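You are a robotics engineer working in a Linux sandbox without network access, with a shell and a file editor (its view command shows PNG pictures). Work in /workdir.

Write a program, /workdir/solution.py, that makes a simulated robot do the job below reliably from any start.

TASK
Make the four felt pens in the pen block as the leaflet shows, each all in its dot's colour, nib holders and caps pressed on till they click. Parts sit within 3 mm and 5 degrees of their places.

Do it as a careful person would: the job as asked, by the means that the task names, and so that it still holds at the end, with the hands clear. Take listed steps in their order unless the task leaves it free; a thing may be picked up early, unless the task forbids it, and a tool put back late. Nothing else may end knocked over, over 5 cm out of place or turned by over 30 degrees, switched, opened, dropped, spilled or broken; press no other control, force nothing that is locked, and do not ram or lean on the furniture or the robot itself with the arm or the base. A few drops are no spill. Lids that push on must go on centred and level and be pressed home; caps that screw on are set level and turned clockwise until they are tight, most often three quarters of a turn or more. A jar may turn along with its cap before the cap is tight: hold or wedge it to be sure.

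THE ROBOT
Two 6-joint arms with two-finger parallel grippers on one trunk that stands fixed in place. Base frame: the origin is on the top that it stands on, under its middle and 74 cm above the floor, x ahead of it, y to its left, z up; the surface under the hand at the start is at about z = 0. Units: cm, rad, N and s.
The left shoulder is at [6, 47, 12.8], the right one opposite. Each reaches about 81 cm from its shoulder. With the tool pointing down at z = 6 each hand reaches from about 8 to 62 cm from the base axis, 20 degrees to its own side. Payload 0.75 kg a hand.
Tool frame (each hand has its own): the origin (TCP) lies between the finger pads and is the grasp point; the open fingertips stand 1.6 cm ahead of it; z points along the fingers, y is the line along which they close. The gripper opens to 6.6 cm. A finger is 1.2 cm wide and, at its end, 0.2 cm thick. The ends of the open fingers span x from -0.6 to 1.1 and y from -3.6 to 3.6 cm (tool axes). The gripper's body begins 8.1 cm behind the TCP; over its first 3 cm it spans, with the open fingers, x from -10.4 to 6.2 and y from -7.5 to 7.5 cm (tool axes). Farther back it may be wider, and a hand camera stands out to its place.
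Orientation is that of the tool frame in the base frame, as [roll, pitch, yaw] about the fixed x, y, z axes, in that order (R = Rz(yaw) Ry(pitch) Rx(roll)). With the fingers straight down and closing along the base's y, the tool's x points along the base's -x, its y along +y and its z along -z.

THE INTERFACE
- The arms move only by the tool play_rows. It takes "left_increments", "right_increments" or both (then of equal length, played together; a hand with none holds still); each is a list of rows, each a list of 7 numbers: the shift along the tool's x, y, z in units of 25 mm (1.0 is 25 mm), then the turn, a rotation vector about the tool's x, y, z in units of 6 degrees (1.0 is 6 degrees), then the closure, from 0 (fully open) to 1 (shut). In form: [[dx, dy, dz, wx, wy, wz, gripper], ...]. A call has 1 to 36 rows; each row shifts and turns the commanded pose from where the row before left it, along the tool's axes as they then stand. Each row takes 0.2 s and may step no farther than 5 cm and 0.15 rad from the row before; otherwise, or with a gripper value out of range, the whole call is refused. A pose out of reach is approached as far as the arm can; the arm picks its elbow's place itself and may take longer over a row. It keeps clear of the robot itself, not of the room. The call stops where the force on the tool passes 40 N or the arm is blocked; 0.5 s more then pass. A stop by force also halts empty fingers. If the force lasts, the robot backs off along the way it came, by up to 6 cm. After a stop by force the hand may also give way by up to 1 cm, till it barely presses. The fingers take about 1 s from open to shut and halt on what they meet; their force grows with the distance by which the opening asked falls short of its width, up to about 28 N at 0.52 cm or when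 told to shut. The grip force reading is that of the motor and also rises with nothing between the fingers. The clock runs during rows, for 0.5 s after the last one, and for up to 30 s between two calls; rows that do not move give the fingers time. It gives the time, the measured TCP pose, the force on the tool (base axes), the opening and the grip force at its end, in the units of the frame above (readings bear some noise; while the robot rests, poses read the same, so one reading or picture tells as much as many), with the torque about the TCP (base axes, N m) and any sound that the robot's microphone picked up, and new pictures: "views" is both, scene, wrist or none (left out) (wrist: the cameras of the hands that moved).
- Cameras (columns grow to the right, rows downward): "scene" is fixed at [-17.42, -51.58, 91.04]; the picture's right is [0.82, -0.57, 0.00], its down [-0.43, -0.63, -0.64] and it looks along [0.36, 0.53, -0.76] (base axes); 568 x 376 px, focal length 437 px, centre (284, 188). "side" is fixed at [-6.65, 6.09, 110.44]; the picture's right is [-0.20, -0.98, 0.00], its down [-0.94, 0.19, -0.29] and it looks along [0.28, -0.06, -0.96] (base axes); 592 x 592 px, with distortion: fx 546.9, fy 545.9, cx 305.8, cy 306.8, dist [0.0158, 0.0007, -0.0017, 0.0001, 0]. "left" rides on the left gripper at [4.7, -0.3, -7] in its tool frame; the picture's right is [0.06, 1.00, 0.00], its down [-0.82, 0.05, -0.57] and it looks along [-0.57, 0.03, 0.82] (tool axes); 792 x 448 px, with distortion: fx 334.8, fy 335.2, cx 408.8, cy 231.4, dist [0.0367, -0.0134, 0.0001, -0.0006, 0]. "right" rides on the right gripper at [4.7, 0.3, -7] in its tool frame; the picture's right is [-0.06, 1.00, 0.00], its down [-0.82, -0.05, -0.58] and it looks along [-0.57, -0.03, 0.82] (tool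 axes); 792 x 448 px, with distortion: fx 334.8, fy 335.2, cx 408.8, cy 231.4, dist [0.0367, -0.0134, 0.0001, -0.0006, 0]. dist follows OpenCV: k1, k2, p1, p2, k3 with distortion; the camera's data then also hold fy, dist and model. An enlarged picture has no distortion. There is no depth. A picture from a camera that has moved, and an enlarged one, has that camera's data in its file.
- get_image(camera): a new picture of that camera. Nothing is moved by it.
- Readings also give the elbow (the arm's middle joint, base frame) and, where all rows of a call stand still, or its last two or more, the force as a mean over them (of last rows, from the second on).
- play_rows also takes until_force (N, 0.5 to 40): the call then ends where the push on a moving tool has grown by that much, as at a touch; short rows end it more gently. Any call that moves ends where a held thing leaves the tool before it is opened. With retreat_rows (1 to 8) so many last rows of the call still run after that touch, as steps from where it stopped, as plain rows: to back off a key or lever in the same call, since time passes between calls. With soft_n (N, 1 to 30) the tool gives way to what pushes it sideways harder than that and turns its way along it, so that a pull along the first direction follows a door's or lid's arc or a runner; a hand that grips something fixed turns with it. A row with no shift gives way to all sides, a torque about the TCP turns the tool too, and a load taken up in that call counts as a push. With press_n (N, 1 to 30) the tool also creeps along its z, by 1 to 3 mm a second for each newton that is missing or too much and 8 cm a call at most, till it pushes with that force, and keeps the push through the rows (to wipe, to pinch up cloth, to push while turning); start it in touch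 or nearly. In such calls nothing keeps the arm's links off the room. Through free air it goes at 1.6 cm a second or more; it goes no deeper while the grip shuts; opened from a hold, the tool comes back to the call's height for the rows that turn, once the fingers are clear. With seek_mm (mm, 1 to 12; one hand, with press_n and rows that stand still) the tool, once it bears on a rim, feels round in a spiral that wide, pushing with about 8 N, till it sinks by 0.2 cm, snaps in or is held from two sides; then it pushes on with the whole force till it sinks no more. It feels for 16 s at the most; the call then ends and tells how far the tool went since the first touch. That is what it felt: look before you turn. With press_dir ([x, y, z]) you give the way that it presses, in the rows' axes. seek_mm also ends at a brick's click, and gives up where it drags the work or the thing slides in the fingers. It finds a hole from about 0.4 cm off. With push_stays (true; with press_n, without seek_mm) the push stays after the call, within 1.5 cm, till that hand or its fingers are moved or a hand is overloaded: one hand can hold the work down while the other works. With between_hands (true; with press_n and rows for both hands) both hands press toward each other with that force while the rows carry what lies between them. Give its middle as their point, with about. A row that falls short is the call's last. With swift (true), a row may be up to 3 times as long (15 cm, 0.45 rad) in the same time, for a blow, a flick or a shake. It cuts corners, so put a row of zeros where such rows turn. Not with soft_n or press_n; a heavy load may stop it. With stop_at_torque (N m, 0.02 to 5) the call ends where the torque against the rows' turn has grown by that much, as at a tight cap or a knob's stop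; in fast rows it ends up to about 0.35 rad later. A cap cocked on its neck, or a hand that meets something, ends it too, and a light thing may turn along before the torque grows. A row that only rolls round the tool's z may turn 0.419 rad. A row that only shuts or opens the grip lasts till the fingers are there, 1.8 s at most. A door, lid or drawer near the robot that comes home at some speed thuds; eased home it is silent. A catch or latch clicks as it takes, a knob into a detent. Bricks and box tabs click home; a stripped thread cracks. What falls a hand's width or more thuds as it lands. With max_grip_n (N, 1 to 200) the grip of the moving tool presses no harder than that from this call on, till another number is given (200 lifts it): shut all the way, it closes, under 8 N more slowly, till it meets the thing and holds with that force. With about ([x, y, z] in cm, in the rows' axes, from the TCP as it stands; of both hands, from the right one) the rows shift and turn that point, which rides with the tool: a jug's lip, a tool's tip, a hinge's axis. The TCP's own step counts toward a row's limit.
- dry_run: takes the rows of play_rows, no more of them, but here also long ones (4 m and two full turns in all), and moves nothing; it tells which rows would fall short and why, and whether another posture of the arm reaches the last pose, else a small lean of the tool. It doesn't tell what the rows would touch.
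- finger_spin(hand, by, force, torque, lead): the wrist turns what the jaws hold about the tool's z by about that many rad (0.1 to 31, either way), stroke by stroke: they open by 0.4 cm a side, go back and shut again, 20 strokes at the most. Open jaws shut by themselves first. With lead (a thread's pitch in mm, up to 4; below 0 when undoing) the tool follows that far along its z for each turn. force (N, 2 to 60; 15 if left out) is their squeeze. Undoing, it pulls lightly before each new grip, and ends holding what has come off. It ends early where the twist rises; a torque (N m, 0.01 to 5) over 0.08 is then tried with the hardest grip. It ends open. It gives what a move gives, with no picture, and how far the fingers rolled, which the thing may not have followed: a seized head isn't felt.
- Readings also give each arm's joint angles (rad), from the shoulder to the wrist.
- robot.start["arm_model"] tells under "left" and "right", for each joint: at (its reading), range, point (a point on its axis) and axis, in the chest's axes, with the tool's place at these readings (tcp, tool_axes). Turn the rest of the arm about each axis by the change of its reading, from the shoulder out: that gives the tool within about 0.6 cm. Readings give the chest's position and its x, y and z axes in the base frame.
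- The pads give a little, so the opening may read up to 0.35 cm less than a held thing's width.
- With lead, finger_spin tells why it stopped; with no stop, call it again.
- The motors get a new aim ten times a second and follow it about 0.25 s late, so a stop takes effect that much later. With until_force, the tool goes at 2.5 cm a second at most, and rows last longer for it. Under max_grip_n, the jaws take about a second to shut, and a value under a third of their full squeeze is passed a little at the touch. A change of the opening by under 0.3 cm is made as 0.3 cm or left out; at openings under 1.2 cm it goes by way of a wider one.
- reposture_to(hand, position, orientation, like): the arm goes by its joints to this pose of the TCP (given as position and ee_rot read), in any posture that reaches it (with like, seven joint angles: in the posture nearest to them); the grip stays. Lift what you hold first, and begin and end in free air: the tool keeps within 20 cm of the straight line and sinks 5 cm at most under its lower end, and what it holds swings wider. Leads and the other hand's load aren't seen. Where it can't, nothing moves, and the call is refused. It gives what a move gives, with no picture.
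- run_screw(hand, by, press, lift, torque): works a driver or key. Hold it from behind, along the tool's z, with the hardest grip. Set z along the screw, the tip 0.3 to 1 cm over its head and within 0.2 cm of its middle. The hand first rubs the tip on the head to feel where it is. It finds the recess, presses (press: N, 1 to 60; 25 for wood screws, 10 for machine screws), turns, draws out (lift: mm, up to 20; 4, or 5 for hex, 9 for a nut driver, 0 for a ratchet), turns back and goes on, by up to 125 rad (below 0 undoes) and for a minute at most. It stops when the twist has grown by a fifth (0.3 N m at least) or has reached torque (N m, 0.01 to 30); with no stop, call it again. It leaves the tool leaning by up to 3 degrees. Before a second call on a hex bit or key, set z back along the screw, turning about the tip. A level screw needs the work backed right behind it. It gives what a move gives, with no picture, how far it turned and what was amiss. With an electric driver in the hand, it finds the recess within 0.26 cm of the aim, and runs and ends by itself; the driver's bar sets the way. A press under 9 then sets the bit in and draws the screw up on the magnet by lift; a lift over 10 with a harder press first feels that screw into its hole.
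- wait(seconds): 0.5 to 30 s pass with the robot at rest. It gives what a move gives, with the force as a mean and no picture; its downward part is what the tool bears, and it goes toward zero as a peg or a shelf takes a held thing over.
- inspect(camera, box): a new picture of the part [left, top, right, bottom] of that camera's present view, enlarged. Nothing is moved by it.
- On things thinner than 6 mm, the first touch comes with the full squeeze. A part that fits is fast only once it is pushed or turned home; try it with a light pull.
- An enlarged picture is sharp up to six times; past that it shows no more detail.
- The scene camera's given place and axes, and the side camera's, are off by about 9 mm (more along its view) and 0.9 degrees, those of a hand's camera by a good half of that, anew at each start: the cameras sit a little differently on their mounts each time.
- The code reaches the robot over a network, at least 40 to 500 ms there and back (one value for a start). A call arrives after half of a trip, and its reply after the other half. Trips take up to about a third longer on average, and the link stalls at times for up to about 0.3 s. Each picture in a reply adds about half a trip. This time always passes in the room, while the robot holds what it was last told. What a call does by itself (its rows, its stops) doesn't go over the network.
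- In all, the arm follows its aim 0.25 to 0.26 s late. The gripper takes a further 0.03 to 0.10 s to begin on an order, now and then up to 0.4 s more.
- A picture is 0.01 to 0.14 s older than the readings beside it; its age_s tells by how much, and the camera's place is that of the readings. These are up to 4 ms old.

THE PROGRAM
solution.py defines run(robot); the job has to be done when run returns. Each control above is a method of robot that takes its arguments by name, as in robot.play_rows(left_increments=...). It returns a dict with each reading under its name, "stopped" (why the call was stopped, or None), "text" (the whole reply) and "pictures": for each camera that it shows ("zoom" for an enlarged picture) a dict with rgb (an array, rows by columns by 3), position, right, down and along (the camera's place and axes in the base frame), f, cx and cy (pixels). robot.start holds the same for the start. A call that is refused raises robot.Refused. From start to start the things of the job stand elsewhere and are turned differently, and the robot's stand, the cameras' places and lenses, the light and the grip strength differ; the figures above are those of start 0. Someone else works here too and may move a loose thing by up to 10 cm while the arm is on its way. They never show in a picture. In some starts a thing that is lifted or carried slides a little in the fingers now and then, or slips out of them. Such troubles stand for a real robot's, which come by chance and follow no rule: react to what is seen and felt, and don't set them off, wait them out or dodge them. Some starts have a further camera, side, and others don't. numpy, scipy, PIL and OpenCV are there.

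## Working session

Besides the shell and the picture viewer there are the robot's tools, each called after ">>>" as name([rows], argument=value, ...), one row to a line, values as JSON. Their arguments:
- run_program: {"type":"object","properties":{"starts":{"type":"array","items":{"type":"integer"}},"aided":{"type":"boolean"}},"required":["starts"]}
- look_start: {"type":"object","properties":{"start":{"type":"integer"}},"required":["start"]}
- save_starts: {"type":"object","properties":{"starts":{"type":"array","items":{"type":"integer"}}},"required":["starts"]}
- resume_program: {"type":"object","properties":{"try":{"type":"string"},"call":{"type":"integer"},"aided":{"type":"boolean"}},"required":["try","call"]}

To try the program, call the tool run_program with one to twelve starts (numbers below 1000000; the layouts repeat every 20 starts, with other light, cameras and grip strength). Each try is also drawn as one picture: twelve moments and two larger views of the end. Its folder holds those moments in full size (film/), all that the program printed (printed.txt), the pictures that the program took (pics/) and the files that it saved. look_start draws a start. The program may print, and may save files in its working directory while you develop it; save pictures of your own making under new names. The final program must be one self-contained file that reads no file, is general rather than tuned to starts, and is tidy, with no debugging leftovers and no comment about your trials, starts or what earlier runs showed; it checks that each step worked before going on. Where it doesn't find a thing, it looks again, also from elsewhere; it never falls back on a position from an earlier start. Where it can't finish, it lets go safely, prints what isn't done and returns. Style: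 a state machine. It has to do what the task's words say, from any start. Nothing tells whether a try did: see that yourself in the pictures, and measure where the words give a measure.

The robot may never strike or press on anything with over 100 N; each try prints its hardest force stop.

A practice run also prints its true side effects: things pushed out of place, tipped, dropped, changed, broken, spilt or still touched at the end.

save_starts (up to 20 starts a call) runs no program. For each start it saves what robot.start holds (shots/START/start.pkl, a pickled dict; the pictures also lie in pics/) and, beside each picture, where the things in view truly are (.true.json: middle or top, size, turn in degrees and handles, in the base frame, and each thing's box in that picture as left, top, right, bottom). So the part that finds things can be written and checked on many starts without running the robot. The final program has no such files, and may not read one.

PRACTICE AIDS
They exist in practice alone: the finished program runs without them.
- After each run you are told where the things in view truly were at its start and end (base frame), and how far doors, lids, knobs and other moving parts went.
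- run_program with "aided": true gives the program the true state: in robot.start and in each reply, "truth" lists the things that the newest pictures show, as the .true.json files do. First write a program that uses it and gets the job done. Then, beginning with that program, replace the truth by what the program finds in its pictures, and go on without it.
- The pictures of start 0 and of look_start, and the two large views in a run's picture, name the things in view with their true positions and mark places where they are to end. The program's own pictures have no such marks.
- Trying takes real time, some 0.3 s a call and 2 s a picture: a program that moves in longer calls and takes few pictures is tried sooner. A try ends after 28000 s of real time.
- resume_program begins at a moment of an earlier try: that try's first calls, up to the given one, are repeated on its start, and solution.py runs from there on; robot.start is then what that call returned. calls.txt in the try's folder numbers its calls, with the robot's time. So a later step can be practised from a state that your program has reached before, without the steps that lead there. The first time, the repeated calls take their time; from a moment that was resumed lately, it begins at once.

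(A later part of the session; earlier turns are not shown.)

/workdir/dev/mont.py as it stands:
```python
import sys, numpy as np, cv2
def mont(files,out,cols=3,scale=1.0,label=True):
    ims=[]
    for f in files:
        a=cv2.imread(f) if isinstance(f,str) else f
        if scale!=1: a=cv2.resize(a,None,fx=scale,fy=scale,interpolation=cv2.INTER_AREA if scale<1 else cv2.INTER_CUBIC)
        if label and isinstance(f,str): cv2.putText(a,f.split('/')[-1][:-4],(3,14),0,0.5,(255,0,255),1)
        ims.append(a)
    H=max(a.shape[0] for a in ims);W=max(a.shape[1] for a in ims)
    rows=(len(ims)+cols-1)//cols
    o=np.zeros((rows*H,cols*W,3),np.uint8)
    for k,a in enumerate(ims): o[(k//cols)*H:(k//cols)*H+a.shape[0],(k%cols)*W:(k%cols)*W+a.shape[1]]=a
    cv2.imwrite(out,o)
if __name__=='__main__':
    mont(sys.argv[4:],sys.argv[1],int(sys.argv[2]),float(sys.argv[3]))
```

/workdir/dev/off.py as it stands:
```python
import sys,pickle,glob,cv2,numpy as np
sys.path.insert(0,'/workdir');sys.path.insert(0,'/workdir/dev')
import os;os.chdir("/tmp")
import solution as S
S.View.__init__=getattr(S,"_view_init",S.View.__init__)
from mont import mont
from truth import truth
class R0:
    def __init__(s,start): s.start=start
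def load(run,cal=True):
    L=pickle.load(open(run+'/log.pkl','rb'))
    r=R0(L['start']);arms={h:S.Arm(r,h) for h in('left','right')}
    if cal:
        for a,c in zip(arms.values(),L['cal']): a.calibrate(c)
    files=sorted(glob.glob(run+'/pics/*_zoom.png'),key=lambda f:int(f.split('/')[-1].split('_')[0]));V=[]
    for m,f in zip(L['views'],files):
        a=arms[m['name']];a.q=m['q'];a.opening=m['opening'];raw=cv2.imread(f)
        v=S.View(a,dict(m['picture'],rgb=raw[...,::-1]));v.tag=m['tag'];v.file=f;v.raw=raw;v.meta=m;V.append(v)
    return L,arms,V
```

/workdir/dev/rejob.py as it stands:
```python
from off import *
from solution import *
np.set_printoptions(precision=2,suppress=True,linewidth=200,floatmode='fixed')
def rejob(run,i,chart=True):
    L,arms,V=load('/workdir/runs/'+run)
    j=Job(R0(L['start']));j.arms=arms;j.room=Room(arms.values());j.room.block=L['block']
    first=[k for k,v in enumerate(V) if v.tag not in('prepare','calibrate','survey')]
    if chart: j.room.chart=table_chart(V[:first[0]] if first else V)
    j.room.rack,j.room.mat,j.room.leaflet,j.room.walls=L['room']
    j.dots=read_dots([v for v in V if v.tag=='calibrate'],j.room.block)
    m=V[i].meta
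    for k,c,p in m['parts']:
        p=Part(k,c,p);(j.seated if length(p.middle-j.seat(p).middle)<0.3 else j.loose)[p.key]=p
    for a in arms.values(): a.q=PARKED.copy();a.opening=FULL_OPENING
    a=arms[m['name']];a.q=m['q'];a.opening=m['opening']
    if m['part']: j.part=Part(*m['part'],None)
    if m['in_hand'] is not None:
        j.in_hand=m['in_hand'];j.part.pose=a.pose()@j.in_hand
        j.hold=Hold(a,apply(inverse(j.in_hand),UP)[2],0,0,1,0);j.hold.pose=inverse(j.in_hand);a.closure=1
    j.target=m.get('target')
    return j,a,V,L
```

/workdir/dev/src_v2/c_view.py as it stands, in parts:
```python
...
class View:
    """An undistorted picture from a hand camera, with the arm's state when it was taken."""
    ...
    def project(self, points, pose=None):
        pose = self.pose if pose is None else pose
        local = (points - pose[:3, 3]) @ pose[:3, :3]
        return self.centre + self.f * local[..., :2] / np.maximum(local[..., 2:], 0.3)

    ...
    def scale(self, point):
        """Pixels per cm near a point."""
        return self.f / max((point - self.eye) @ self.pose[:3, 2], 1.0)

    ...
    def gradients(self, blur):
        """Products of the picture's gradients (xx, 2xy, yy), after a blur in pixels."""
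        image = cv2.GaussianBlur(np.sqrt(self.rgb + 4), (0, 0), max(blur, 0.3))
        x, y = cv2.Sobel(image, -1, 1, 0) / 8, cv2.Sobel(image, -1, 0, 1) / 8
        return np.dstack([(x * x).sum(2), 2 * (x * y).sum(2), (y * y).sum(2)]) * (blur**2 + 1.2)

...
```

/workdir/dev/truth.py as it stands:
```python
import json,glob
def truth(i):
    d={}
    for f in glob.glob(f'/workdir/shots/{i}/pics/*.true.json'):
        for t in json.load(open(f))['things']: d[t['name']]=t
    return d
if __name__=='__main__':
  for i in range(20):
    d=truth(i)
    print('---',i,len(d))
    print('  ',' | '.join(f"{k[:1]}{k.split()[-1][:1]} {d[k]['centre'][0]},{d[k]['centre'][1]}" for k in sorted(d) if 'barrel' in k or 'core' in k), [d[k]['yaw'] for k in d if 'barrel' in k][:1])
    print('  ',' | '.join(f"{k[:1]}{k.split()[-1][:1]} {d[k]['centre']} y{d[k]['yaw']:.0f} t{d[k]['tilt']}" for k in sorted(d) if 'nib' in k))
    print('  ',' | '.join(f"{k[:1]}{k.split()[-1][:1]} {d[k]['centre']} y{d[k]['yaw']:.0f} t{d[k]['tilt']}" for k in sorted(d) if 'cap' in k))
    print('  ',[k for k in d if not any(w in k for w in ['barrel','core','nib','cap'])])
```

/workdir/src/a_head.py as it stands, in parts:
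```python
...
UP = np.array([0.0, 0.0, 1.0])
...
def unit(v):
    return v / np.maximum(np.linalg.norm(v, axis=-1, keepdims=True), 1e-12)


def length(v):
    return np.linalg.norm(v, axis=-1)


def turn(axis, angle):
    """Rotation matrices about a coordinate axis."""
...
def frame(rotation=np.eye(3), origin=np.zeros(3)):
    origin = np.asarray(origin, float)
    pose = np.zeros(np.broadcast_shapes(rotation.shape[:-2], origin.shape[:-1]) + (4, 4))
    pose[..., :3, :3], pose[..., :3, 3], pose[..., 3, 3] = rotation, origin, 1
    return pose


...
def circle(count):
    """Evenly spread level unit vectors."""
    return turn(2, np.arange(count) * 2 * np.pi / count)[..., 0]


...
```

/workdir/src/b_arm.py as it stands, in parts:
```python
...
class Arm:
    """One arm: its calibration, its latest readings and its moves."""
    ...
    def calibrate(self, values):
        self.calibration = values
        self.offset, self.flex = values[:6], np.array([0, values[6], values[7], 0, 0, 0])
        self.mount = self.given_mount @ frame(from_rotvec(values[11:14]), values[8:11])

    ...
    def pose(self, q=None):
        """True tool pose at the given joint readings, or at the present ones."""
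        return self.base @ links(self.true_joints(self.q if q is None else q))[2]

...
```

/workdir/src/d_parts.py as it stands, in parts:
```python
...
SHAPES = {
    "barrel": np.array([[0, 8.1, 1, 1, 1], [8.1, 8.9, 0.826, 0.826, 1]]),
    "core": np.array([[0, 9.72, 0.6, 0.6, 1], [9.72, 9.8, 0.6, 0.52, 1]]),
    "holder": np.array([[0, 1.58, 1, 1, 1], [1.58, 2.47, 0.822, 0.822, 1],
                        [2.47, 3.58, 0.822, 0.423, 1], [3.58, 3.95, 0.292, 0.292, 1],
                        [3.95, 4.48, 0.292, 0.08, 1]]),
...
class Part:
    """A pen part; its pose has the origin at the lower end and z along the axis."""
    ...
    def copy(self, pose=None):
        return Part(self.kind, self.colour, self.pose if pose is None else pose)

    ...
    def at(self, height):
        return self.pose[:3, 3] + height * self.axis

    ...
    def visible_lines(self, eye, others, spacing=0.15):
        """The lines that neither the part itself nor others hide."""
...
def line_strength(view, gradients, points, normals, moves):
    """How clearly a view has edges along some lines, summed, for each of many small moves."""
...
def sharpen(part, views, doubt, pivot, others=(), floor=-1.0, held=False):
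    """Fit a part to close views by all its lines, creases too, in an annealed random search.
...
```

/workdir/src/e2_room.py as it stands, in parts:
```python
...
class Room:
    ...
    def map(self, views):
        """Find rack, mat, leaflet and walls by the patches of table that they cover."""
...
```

```bash
cd /workdir/dev; grep -E "^v(27[3-9]) " ../runs/016_start26/notes.txt | cut -c1-140;  grep -E "^v(10[1-8]) " ../runs/016_start27/notes.txt | cut -c1-140; cat t22.py; python3 ov.py 016_start26 274-279,287,288 0.5 3
```

```text
v274 pick 0.95 0.67 [0.00 0.19 0.13] [-0.29 -0.96  0.02]
v274 settled [-0.01  0.06 -0.08] 1.30
v274 lookouts [-0.00 -6.00  0.00] 0.76 [ 4.24 -4.24  0.00] 0.66
v275 held 0.63 1 [-0.09 -0.03 -0.09 -0.01  0.02]
v276 held 0.72 4 [ 0.90  0.06 -0.24  0.02 -0.21]
v276 lookouts [-0.00 -4.50  0.00] 0.82 [-3.18 -3.18  0.00] 0.75
v277 held 0.63 1 [-0.12 -0.00  0.13 -0.00  0.03]
v278 held 0.73 1 [ 0.12 -0.01 -0.09  0.00 -0.03]
v278 pen 0.78 [ 0.06 -0.11 -0.07] [ 0.00 -0.02  1.00]
v279 held 0.62 1 [-0.05  0.01  0.03  0.00  0.01]
v279 poke 12.58 [0.04 0.01 0.25] [ 0.08 -0.02 -0.79] 2.40
v279 seat [0.05 0.20 0.39] 3.40 0
v279 press 6 [-0.18  0.12 -0.11] 4.50 0
v279 press 10 [-0.02  0.28 -0.23] 9.60 0
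v279 press 14 [-0.04  0.26 -0.26] 14.20 0
v279 press 18 [-0.04  0.25 -0.27] 18.20 0
v279 press 22 [-0.12  0.27 -0.29] 20.60 0
v279 press 26 [-0.14  0.27 -0.30] 22.40 0
v279 press 30 [-0.14  0.27 -0.32] 26.40 0
v279 SETBACK the yellow cap did not click
v279 == recover yellow cap cpu 156 
v279 == survey  cpu 156 
v102 pick 1.00 0.68 [-0.14 -0.04  0.17] [ 0.99 -0.12  0.06]
v102 settled [ 0.05  0.02 -0.08] 2.40
v102 lookouts [-0.00 -6.00  0.00] 0.76 [ 4.24 -4.24  0.00] 0.66
v103 held 0.76 1 [ 0.17  0.02 -0.11 -0.00 -0.03]
v104 held 0.70 4 [ 0.73 -0.00 -0.10 -0.00 -0.18]
v104 pen 0.78 [-0.09 -0.11 -0.04] [-0.00 -0.00  1.00]
v104 SETBACK the right arm cannot follow that line
v104 == recover red cap cpu 65 
v104 lookouts [-0.00 -4.50  0.00] 0.82 [-3.18 -3.18  0.00] 0.75
v105 held 0.68 1 [-0.01 -0.04  0.03 -0.01  0.00]
v106 held 0.70 1 [-0.07  0.07 -0.08  0.02  0.02]
v106 pen 0.65 [-0.09 -0.06 -0.11] [ 0.00 -0.00  1.00]
v107 held 0.58 1 [ 0.05  0.05 -0.04  0.02 -0.01]
v107 poke 12.58 [-0.04  0.01  0.37] [-0.03  0.04 -0.81] 0.90
v107 seat [-0.15  0.34  0.42] 2.50 0
v107 press 6 [-0.21  0.25 -0.15] 3.30 0
v107 press 10 [-0.31  0.12 -0.24] -0.20 0
v107 press 14 [-0.22  0.39 -0.32] 12.60 0
v107 press 18 [-0.26  0.26 -0.31] 10.10 0
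v107 press 22 [-0.27  0.24 -0.36] 15.40 0
v107 heard: snap
v107 press 26 [-0.20  0.26 -0.63] 23.50 1
v108 check 0.98 [ 0.07  0.05 -0.00] [-0.00  0.00  1.00]
v108 ways [1.5]
v108 == pick yellow cap cpu 69 right lean 25 roll 3 h 2.3
from rejob import *
L,arms,V=load('/workdir/runs/'+sys.argv[1])
for m in L['moves']:
    if m['v'] in eval(sys.argv[2]):
        a=arms[m['name']];p=a.pose(m['q']);print(m['v'],m['tag'],len(m['aims']),m['q'],p[:3,3],p[:3,2],re.findall(m['name']+'_(?:wrist_force|gripper_width|grasp_force): ([^\n]*)',m['text']),re.findall('stopped.{60}|heard.*',m['text']))
```

View /tmp/ov.png

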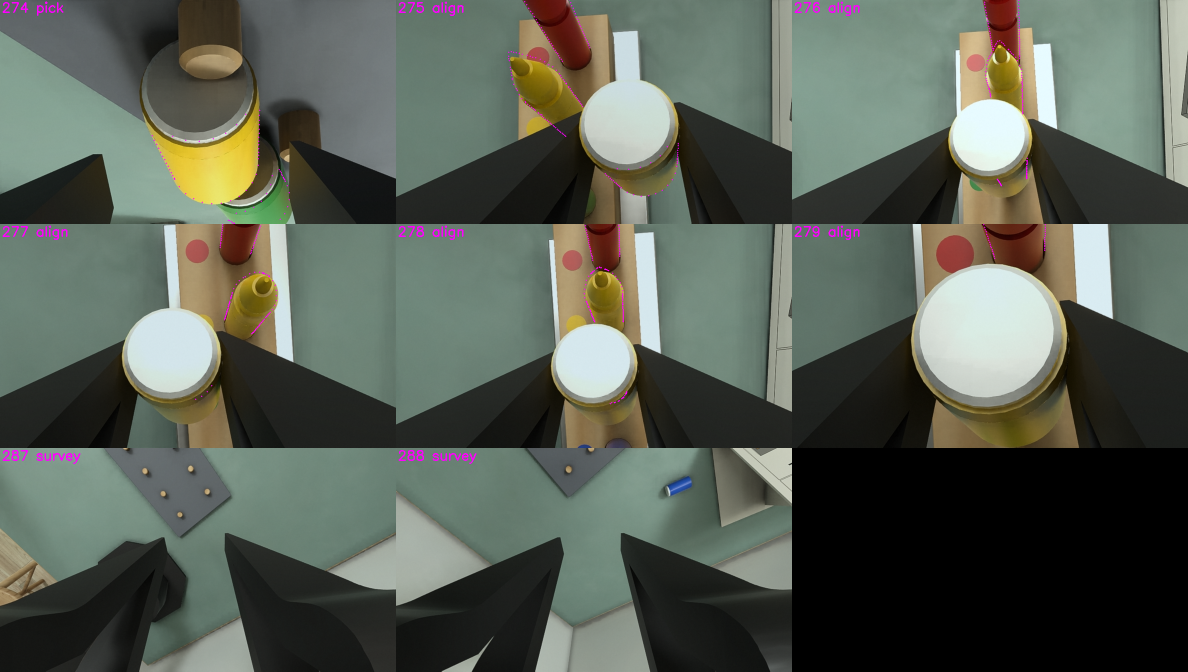

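```bash
cd /workdir/dev; cat off.py | head -40; cat > t25.py <<'EOF'
# held overlay: run, views: in_hand before (cyan) and after (magenta)
from rejob import *
L,arms,V=load('/workdir/runs/'+sys.argv[1])
ims=[]
for i in eval(sys.argv[2]):
    v=V[i]
    for m,col in ((v.meta,(0,160,255)),(V[i+1].meta,(255,0,255))):
        im=v.raw.copy()
        if m['in_hand'] is None: ims.append(im);continue
        p=Part(*m['part'],v.tool@m['in_hand']);pts,n=p.visible_lines(v.eye,[],0.12)
        for x,y in v.project(pts): cv2.circle(im,(int(round(x)),int(round(y))),1,col,-1)
        c=v.project(p.middle).astype(int);s=int(v.scale(p.middle)*2.6)
        im=cv2.resize(cv2.getRectSubPix(im,(2*s,2*s),tuple(map(float,c))),(450,450),interpolation=cv2.INTER_CUBIC)
        cv2.putText(im,str(i),(3,24),0,0.9,col,2);ims.append(im)
mont(ims,'/tmp/ov.png',4,0.8)
EOF
python3 t25.py 016_start26 "[275,276,277,278]"
```

```text
import sys,pickle,glob,cv2,numpy as np
sys.path.insert(0,'/workdir');sys.path.insert(0,'/workdir/dev')
import os;os.chdir("/tmp")
import solution as S
S.View.__init__=getattr(S,"_view_init",S.View.__init__)
from mont import mont
from truth import truth
class R0:
    def __init__(s,start): s.start=start
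def load(run,cal=True):
    L=pickle.load(open(run+'/log.pkl','rb'))
    r=R0(L['start']);arms={h:S.Arm(r,h) for h in('left','right')}
    if cal:
        for a,c in zip(arms.values(),L['cal']): a.calibrate(c)
    files=sorted(glob.glob(run+'/pics/*_zoom.png'),key=lambda f:int(f.split('/')[-1].split('_')[0]));V=[]
    for m,f in zip(L['views'],files):
        a=arms[m['name']];a.q=m['q'];a.opening=m['opening'];raw=cv2.imread(f)
        v=S.View(a,dict(m['picture'],rgb=raw[...,::-1]));v.tag=m['tag'];v.file=f;v.raw=raw;v.meta=m;V.append(v)
    return L,arms,V
```

View /tmp/ov.png

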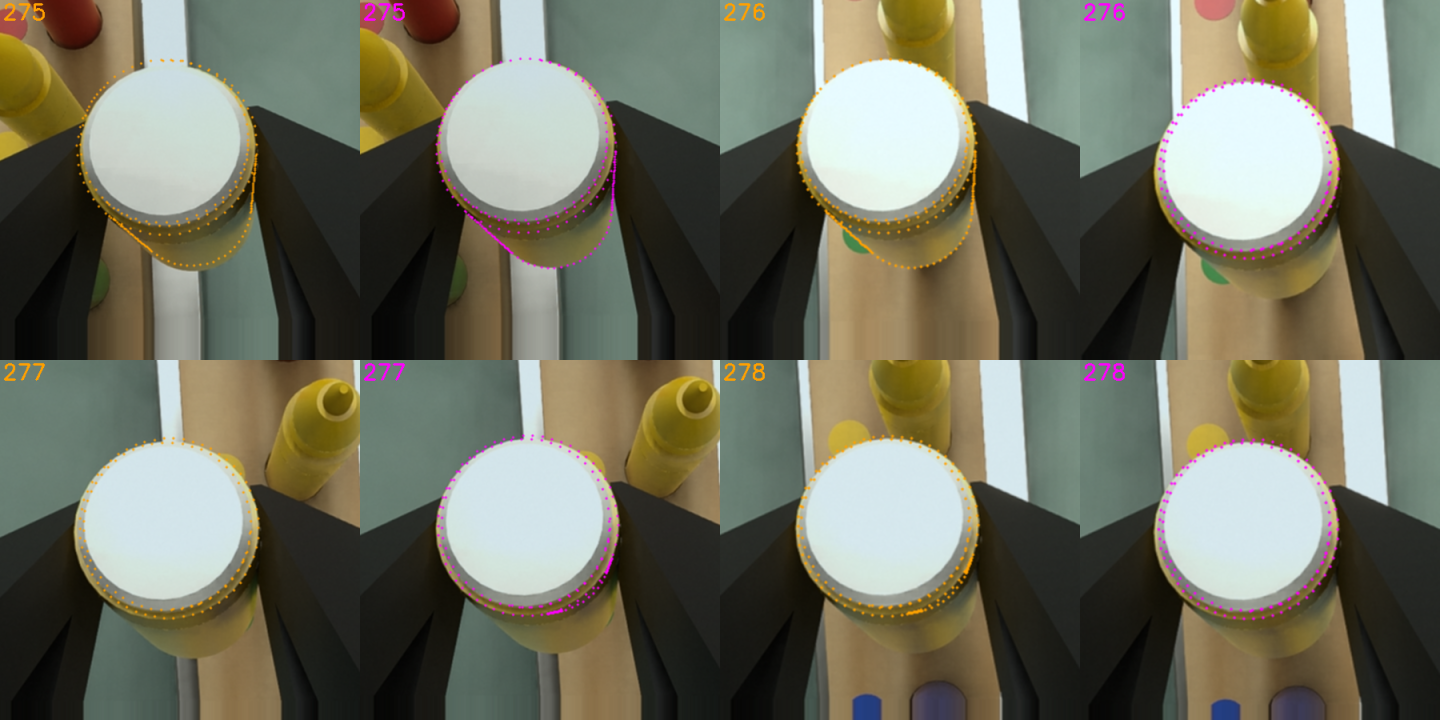

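```bash
cd /workdir/dev; cat > t26.py <<'EOF'
from rejob import *
import glob
ims=[]
for run in sorted(glob.glob('/workdir/runs/01[56]_*')):
    L=pickle.load(open(run+'/log.pkl','rb'))
    files=sorted(glob.glob(run+'/pics/*_zoom.png'),key=lambda f:int(f.split('/')[-1].split('_')[0]))
    arms={h:S.Arm(R0(L['start']),h) for h in('left','right')}
    for a,c in zip(arms.values(),L['cal']): a.calibrate(c)
    for i,(m,f) in enumerate(zip(L['views'],files)):
        if m['tag']=='pick' and m['part'][0]=='cap':
            a=arms[m['name']];eye=(a.pose(m['q'])@a.mount)[:3,3]
            p=[Part(*p) for p in m['parts'] if p[:2]==m['part']][0]
            c=unit(eye-p.at(3.9))@p.axis
            print(run[-11:],i,'%.2f'%c,'%.1f'%length(eye-p.at(3.9)),end=' | ')
            if -0.3<c<0.6: im=cv2.imread(f);cv2.putText(im,'%s %d'%(run[-2:],i),(3,24),0,0.9,(255,0,255),2);ims.append(im)
print(len(ims));mont(ims[:6],'/tmp/ov.png',2,0.9)
EOF
python3 t26.py
```

```text
015_start20 106 0.88 13.1 | 015_start20 107 0.93 10.1 | 015_start20 112 0.86 11.5 | 015_start20 113 0.89 7.8 | 015_start20 118 0.99 12.5 | 015_start20 119 0.98 9.3 | 015_start20 124 0.64 13.0 | 015_start20 125 0.71 9.7 | 015_start21 113 0.89 12.5 | 015_start21 114 0.92 9.3 | 015_start21 119 0.89 12.6 | 015_start21 120 0.93 9.3 | 015_start21 125 0.44 13.4 | 015_start21 126 0.52 9.9 | 015_start22 245 0.99 13.1 | 015_start22 246 0.98 10.0 | 015_start22 251 1.00 13.0 | 015_start22 252 0.98 9.9 | 015_start22 257 0.64 13.9 | 015_start22 258 0.73 10.3 | 015_start22 263 0.23 14.2 | 015_start22 264 0.30 11.1 | 015_start22 276 0.96 13.0 | 015_start22 277 0.98 10.2 | 015_start23 102 0.79 13.8 | 015_start23 103 0.83 10.6 | 015_start23 108 1.00 12.8 | 015_start23 109 0.98 9.5 | 015_start23 114 0.60 13.4 | 015_start23 115 0.67 9.9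 | 015_start23 120 0.94 12.8 | 015_start23 121 0.97 9.5 | 016_start24 112 0.92 11.5 | 016_start24 113 0.95 8.0 | 016_start24 118 0.99 11.9 | 016_start24 119 1.00 8.3 | 016_start24 134 0.93 11.7 | 016_start24 135 0.97 8.4 | 016_start24 140 1.00 11.8 | 016_start24 152 0.99 11.7 | 016_start24 153 1.00 8.5 | 016_start24 165 0.82 11.8 | 016_start24 166 0.73 8.8 | 016_start24 171 0.57 12.3 | 016_start24 172 0.64 9.2 | 016_start24 184 0.73 12.4 | 016_start24 185 0.77 8.8 | 016_start25 118 0.83 13.4 | 016_start25 119 0.87 9.9 | 016_start25 124 0.95 13.1 | 016_start25 125 0.91 9.7 | 016_start25 130 0.95 12.9 | 016_start25 131 0.91 9.7 | 016_start25 136 0.57 13.8 | 016_start25 137 0.63 10.4 | 016_start26 248 0.94 12.7 | 016_start26 249 0.97 9.5 | 016_start26 273 0.86 12.9 | 016_start26 274 0.90 9.6 | 016_start26 303 1.00 12.9 | 016_start26 327 0.99 12.2 | 016_start26 351 0.93 13.1 | 016_start26 352 0.87 10.2 | Traceback (most recent call last):
  File "/workdir/dev/t26.py", line 12, in <module>
    p=[Part(*p) for p in m['parts'] if p[:2]==m['part']][0]
      ~~~~~~~~~~~~~~~~~~~~~~~~~~~~~~~~~~~~~~~~~~~~~~~~~~^^^
IndexError: list index out of range
```

View /tmp/ov.png

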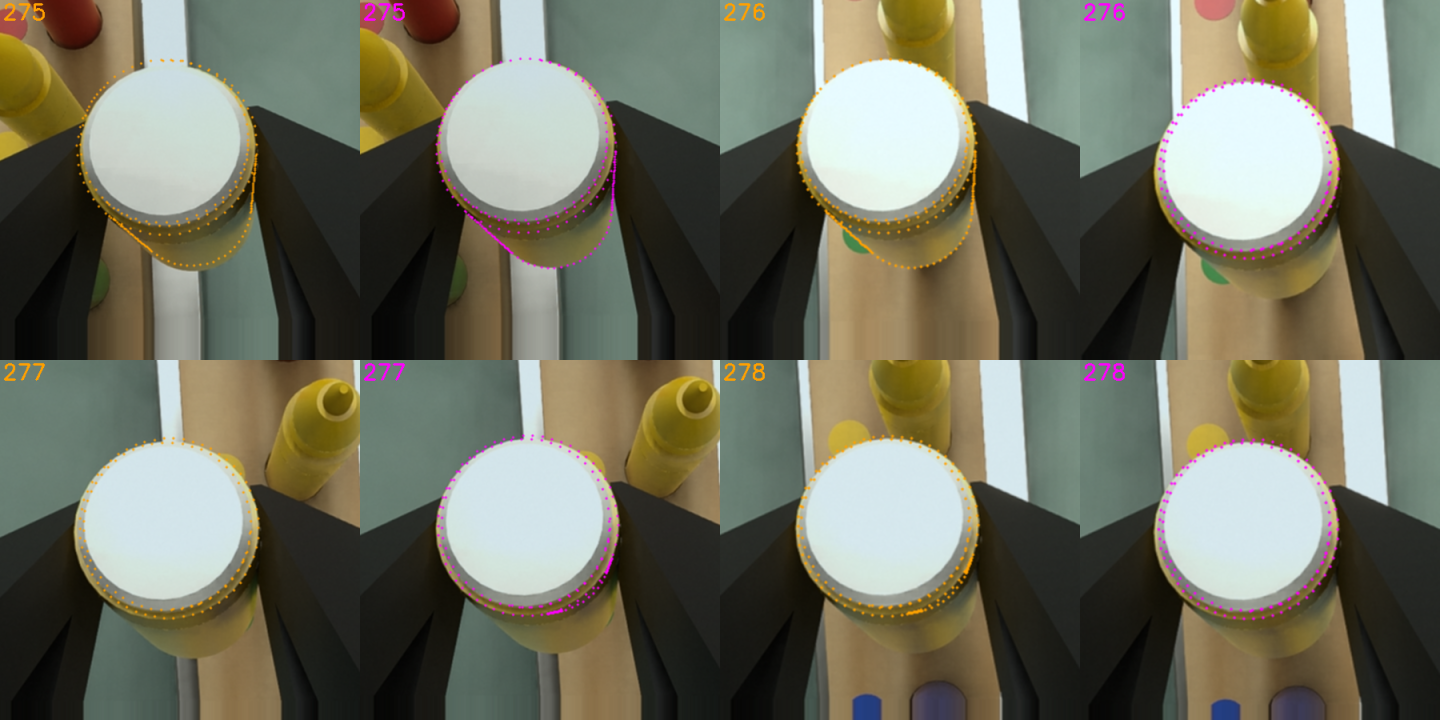

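```bash
cd /workdir/dev; cat > t26.py <<'EOF'
from rejob import *
import glob
ims=[]
for run,i in (('015_start22',264),('015_start21',126),('016_start25',137),('015_start23',115)):
    files=sorted(glob.glob('/workdir/runs/'+run+'/pics/*_zoom.png'),key=lambda f:int(f.split('/')[-1].split('_')[0]))
    ims.append(cv2.imread(files[i]))
mont(ims,'/tmp/ov.png',2,1.0)
EOF
python3 t26.py
```

```text
(no output)
```

View /tmp/ov.png

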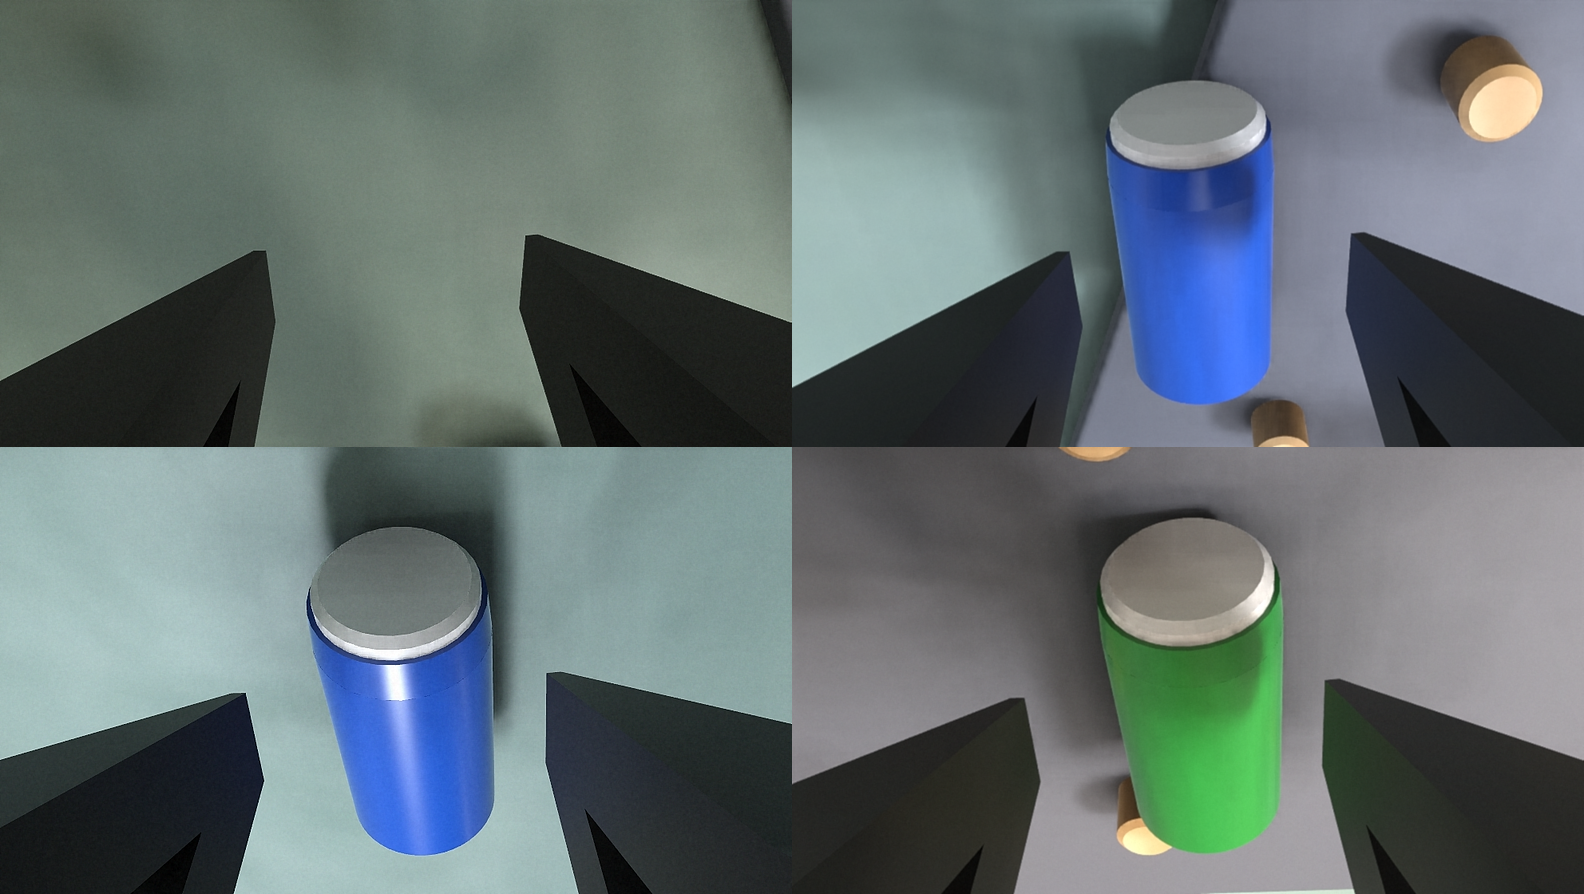

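```bash
cd /workdir/dev; cat > t27.py <<'EOF'
from rejob import *
import glob
from scipy.optimize import minimize
sel=[('015_start21',126),('016_start25',137),('015_start23',115),('015_start20',125),('015_start22',258),('016_start24',185),('015_start23',103),('016_start24',113),('015_start21',114),('016_start25',131),('016_start24',166)]
D=[]
def shape(s): return np.array([[0,s[0],1.05,1.05,1],[s[0],s[1],s[2],s[2],0],[s[1],s[3],s[2],s[4],0]])
s=np.array([3.78,3.92,0.96,4.02,0.86]);SHAPES['cap']=shape(s)
for run,i in sel:
    L=pickle.load(open('/workdir/runs/'+run+'/log.pkl','rb'))
    files=sorted(glob.glob('/workdir/runs/'+run+'/pics/*_zoom.png'),key=lambda f:int(f.split('/')[-1].split('_')[0]))
    arms={h:S.Arm(R0(L['start']),h) for h in('left','right')}
    for a,c in zip(arms.values(),L['cal']): a.calibrate(c)
    m=L['views'][i];a=arms[m['name']];a.q=m['q'];a.opening=m['opening'];raw=cv2.imread(files[i]);v=View(a,dict(m['picture'],rgb=raw[...,::-1]));v.raw=raw
    p=[Part(*p) for p in m['parts'] if p[:2]==m['part']][0]
    st=sharpen(p,[v],(.2,.2,.2,.03,.03),2.0);D.append([v,p,v.gradients(0.5)]);print(run,i,st)
def val(s,d,x=np.zeros(5)):
    v,p,g=d;SHAPES['cap']=shape(s);q=Part('cap',p.colour,p.pose@frame(origin=3*UP)@frame(turn(0,x[3]/3)@turn(1,x[4]/3),x[:3])@frame(origin=-3*UP))
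    pts,n=q.visible_lines(v.eye,[],0.08)
    return line_strength(v,g,pts,n,frame()[None])[0]/len(pts),q
for it in range(4):
    for d in D:
        r=minimize(lambda x:-val(s,d,x)[0],np.zeros(5),method='Nelder-Mead',options=dict(initial_simplex=np.vstack([np.zeros(5),0.02*np.eye(5)]),maxfev=150));d[1]=val(s,d,r.x)[1]
    r=minimize(lambda s:-np.mean([val(s,d)[0] for d in D]),s,method='Nelder-Mead',options=dict(initial_simplex=s+np.vstack([np.zeros(5),0.02*np.eye(5)]),maxfev=120));s=r.x;print(np.round(s,3).tolist(),-r.fun)
ims=[]
for d in D[:8]:
    v,p,g=d;p=val(s,d)[1];im=v.raw.copy()
    for x,y in v.project(p.visible_lines(v.eye,[],0.15)[0]): im[int(round(y))%448,int(round(x))%792]=(255,0,255)
    c=v.project(p.middle);h=int(v.scale(p.middle)*2.3);ims.append(cv2.resize(cv2.getRectSubPix(im,(2*h,2*h),tuple(map(float,c))),(450,450),interpolation=cv2.INTER_CUBIC))
mont(ims,'/tmp/ov.png',4,0.9)
EOF
time python3 t27.py
```

```text
015_start21 126 0.7120101386901552
016_start25 137 0.7705453354858639
015_start23 115 0.680591868011218
015_start20 125 0.7044809703995107
015_start22 258 0.7150103814247883
016_start24 185 0.731301992795847
015_start23 103 0.723176228979445
016_start24 113 0.6046376820344015
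015_start21 114 0.7204763848794071
016_start25 131 0.6132528225345337
016_start24 166 0.6513996027520077
[3.778, 3.923, 0.968, 4.024, 0.861] 0.7251914446673747
[3.778, 3.923, 0.97, 4.026, 0.864] 0.7338280373554409
[3.777, 3.924, 0.972, 4.026, 0.865] 0.7364004025241878
[3.777, 3.923, 0.973, 4.026, 0.866] 0.7375712986971529
real	0m16.083s
user	0m15.095s
sys	0m0.398s
```

View /tmp/ov.png

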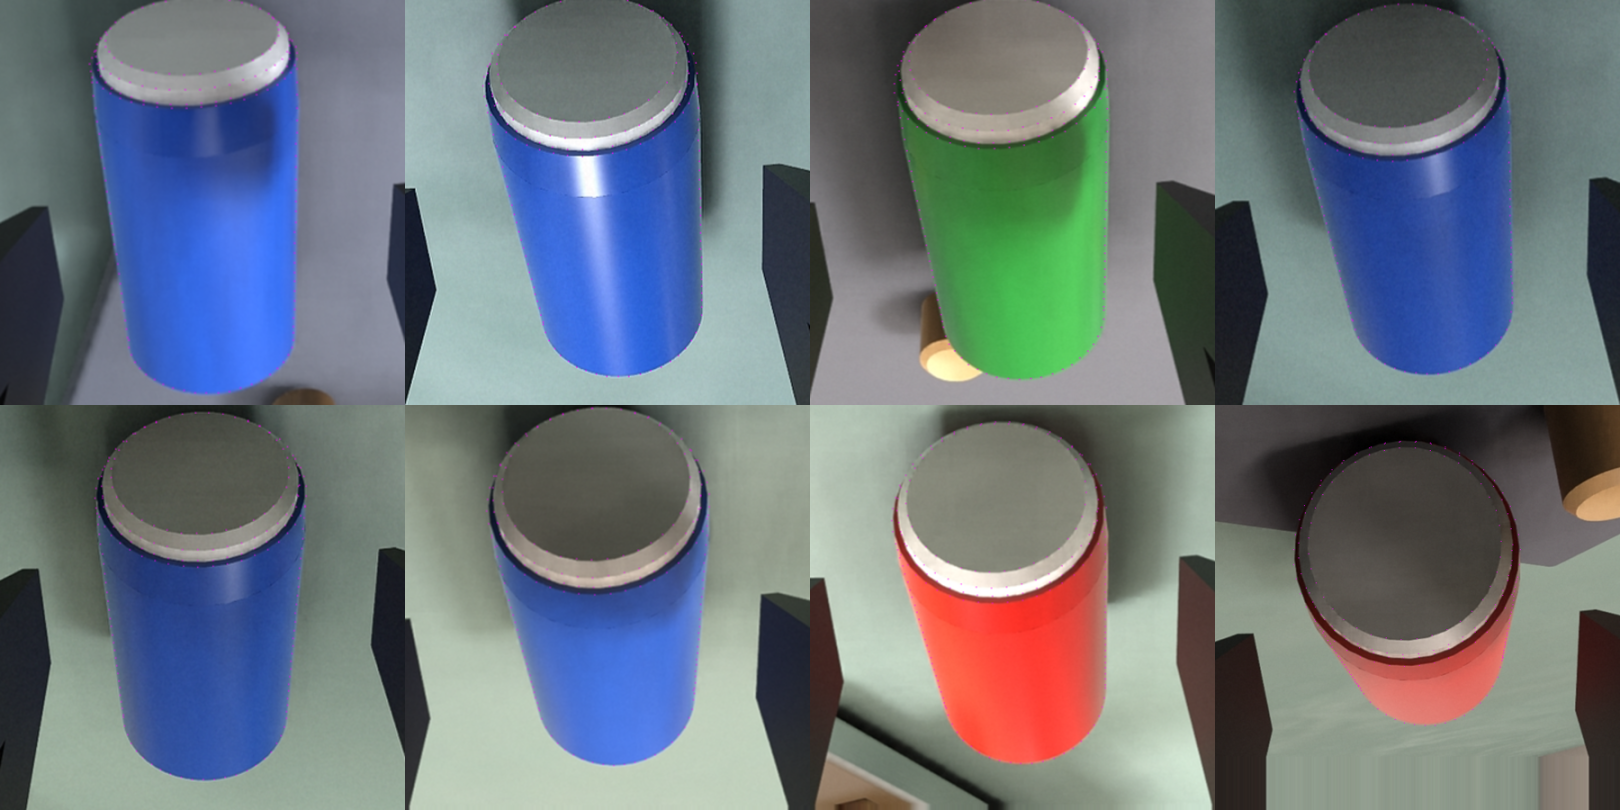

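```bash
cd /workdir/dev; sed -i 's/^def shape(s): .*/def shape(s): return np.array([[0,s[0],1.05,s[5],1],[s[0],s[1],s[2],s[2],0],[s[1],s[3],s[2],s[4],0]])/; s/^s=np.array(\[3.78,3.92,0.96,4.02,0.86\])/s=np.array([3.78,3.92,0.96,4.02,0.86,1.04])/; s/initial_simplex=s+np.vstack(\[np.zeros(5),0.02\*np.eye(5)\])/initial_simplex=s+np.vstack([np.zeros(6),0.02*np.eye(6)])/; s/range(4):/range(6):/' t27.py; python3 t27.py | tail -3; cat t16.py
```

```text
[3.774, 3.922, 0.964, 4.025, 0.858, 1.032] 0.7495342736760203
[3.774, 3.922, 0.964, 4.025, 0.858, 1.032] 0.7495561775941652
[3.774, 3.922, 0.964, 4.025, 0.858, 1.032] 0.7495593122332266
from off import *
from solution import *
import time
np.set_printoptions(precision=2,suppress=True,linewidth=200,floatmode='fixed')
L,arms,V=load('/workdir/runs/014_start0')
rng=np.random.default_rng(1)
SN=(0.15,0.03,0.15,0.015,0.05);LO=eval(sys.argv[1])
last=None;res=[]
for i,v in enumerate(V[:131]):
    m=v.meta
    if m['in_hand'] is None or v.tag=='check':last=None;continue
    if last is None: last=m['in_hand'];n=0
    n+=1
    if n>3 or n==2:continue
    p=Part(*m['part'],last);h=apply(inverse(last),[0,0,1.0])[2]
    s0=sharpen(p,[v],SN,h,held=True)[1]
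    out=[]
    for k in range(4):
        d=np.array([rng.normal()*0.3,0,rng.normal()*0.6]) if k else np.zeros(3);t=rng.normal()*0.12*(k>0)
        piv=frame(origin=h*UP)
        st=p.pose@piv@frame(turn(1,t),d)@inverse(piv)
        a=p.copy(st);sa=sharpen(a,[v],SN,h,held=True)[1]
        b=p.copy(st);sharpen(b,[v],LO,h,held=True);sb=sharpen(b,[v],SN,h,held=True)[1]
        e=lambda z:length(z.at(0)-p.at(0))
        out.append('%.1f:(%.2f %.2f|%.2f %.2f)'%(e(p.copy(st)),sa,e(a),sb,e(b)))
        res.append((e(a),e(b),e(b) if sb>sa+0.05 else e(a)))
    print(i,str(p)[0]+p.kind[:2],'%.2f'%s0,*out)
print((np.array(res)>0.15).mean(0))
```

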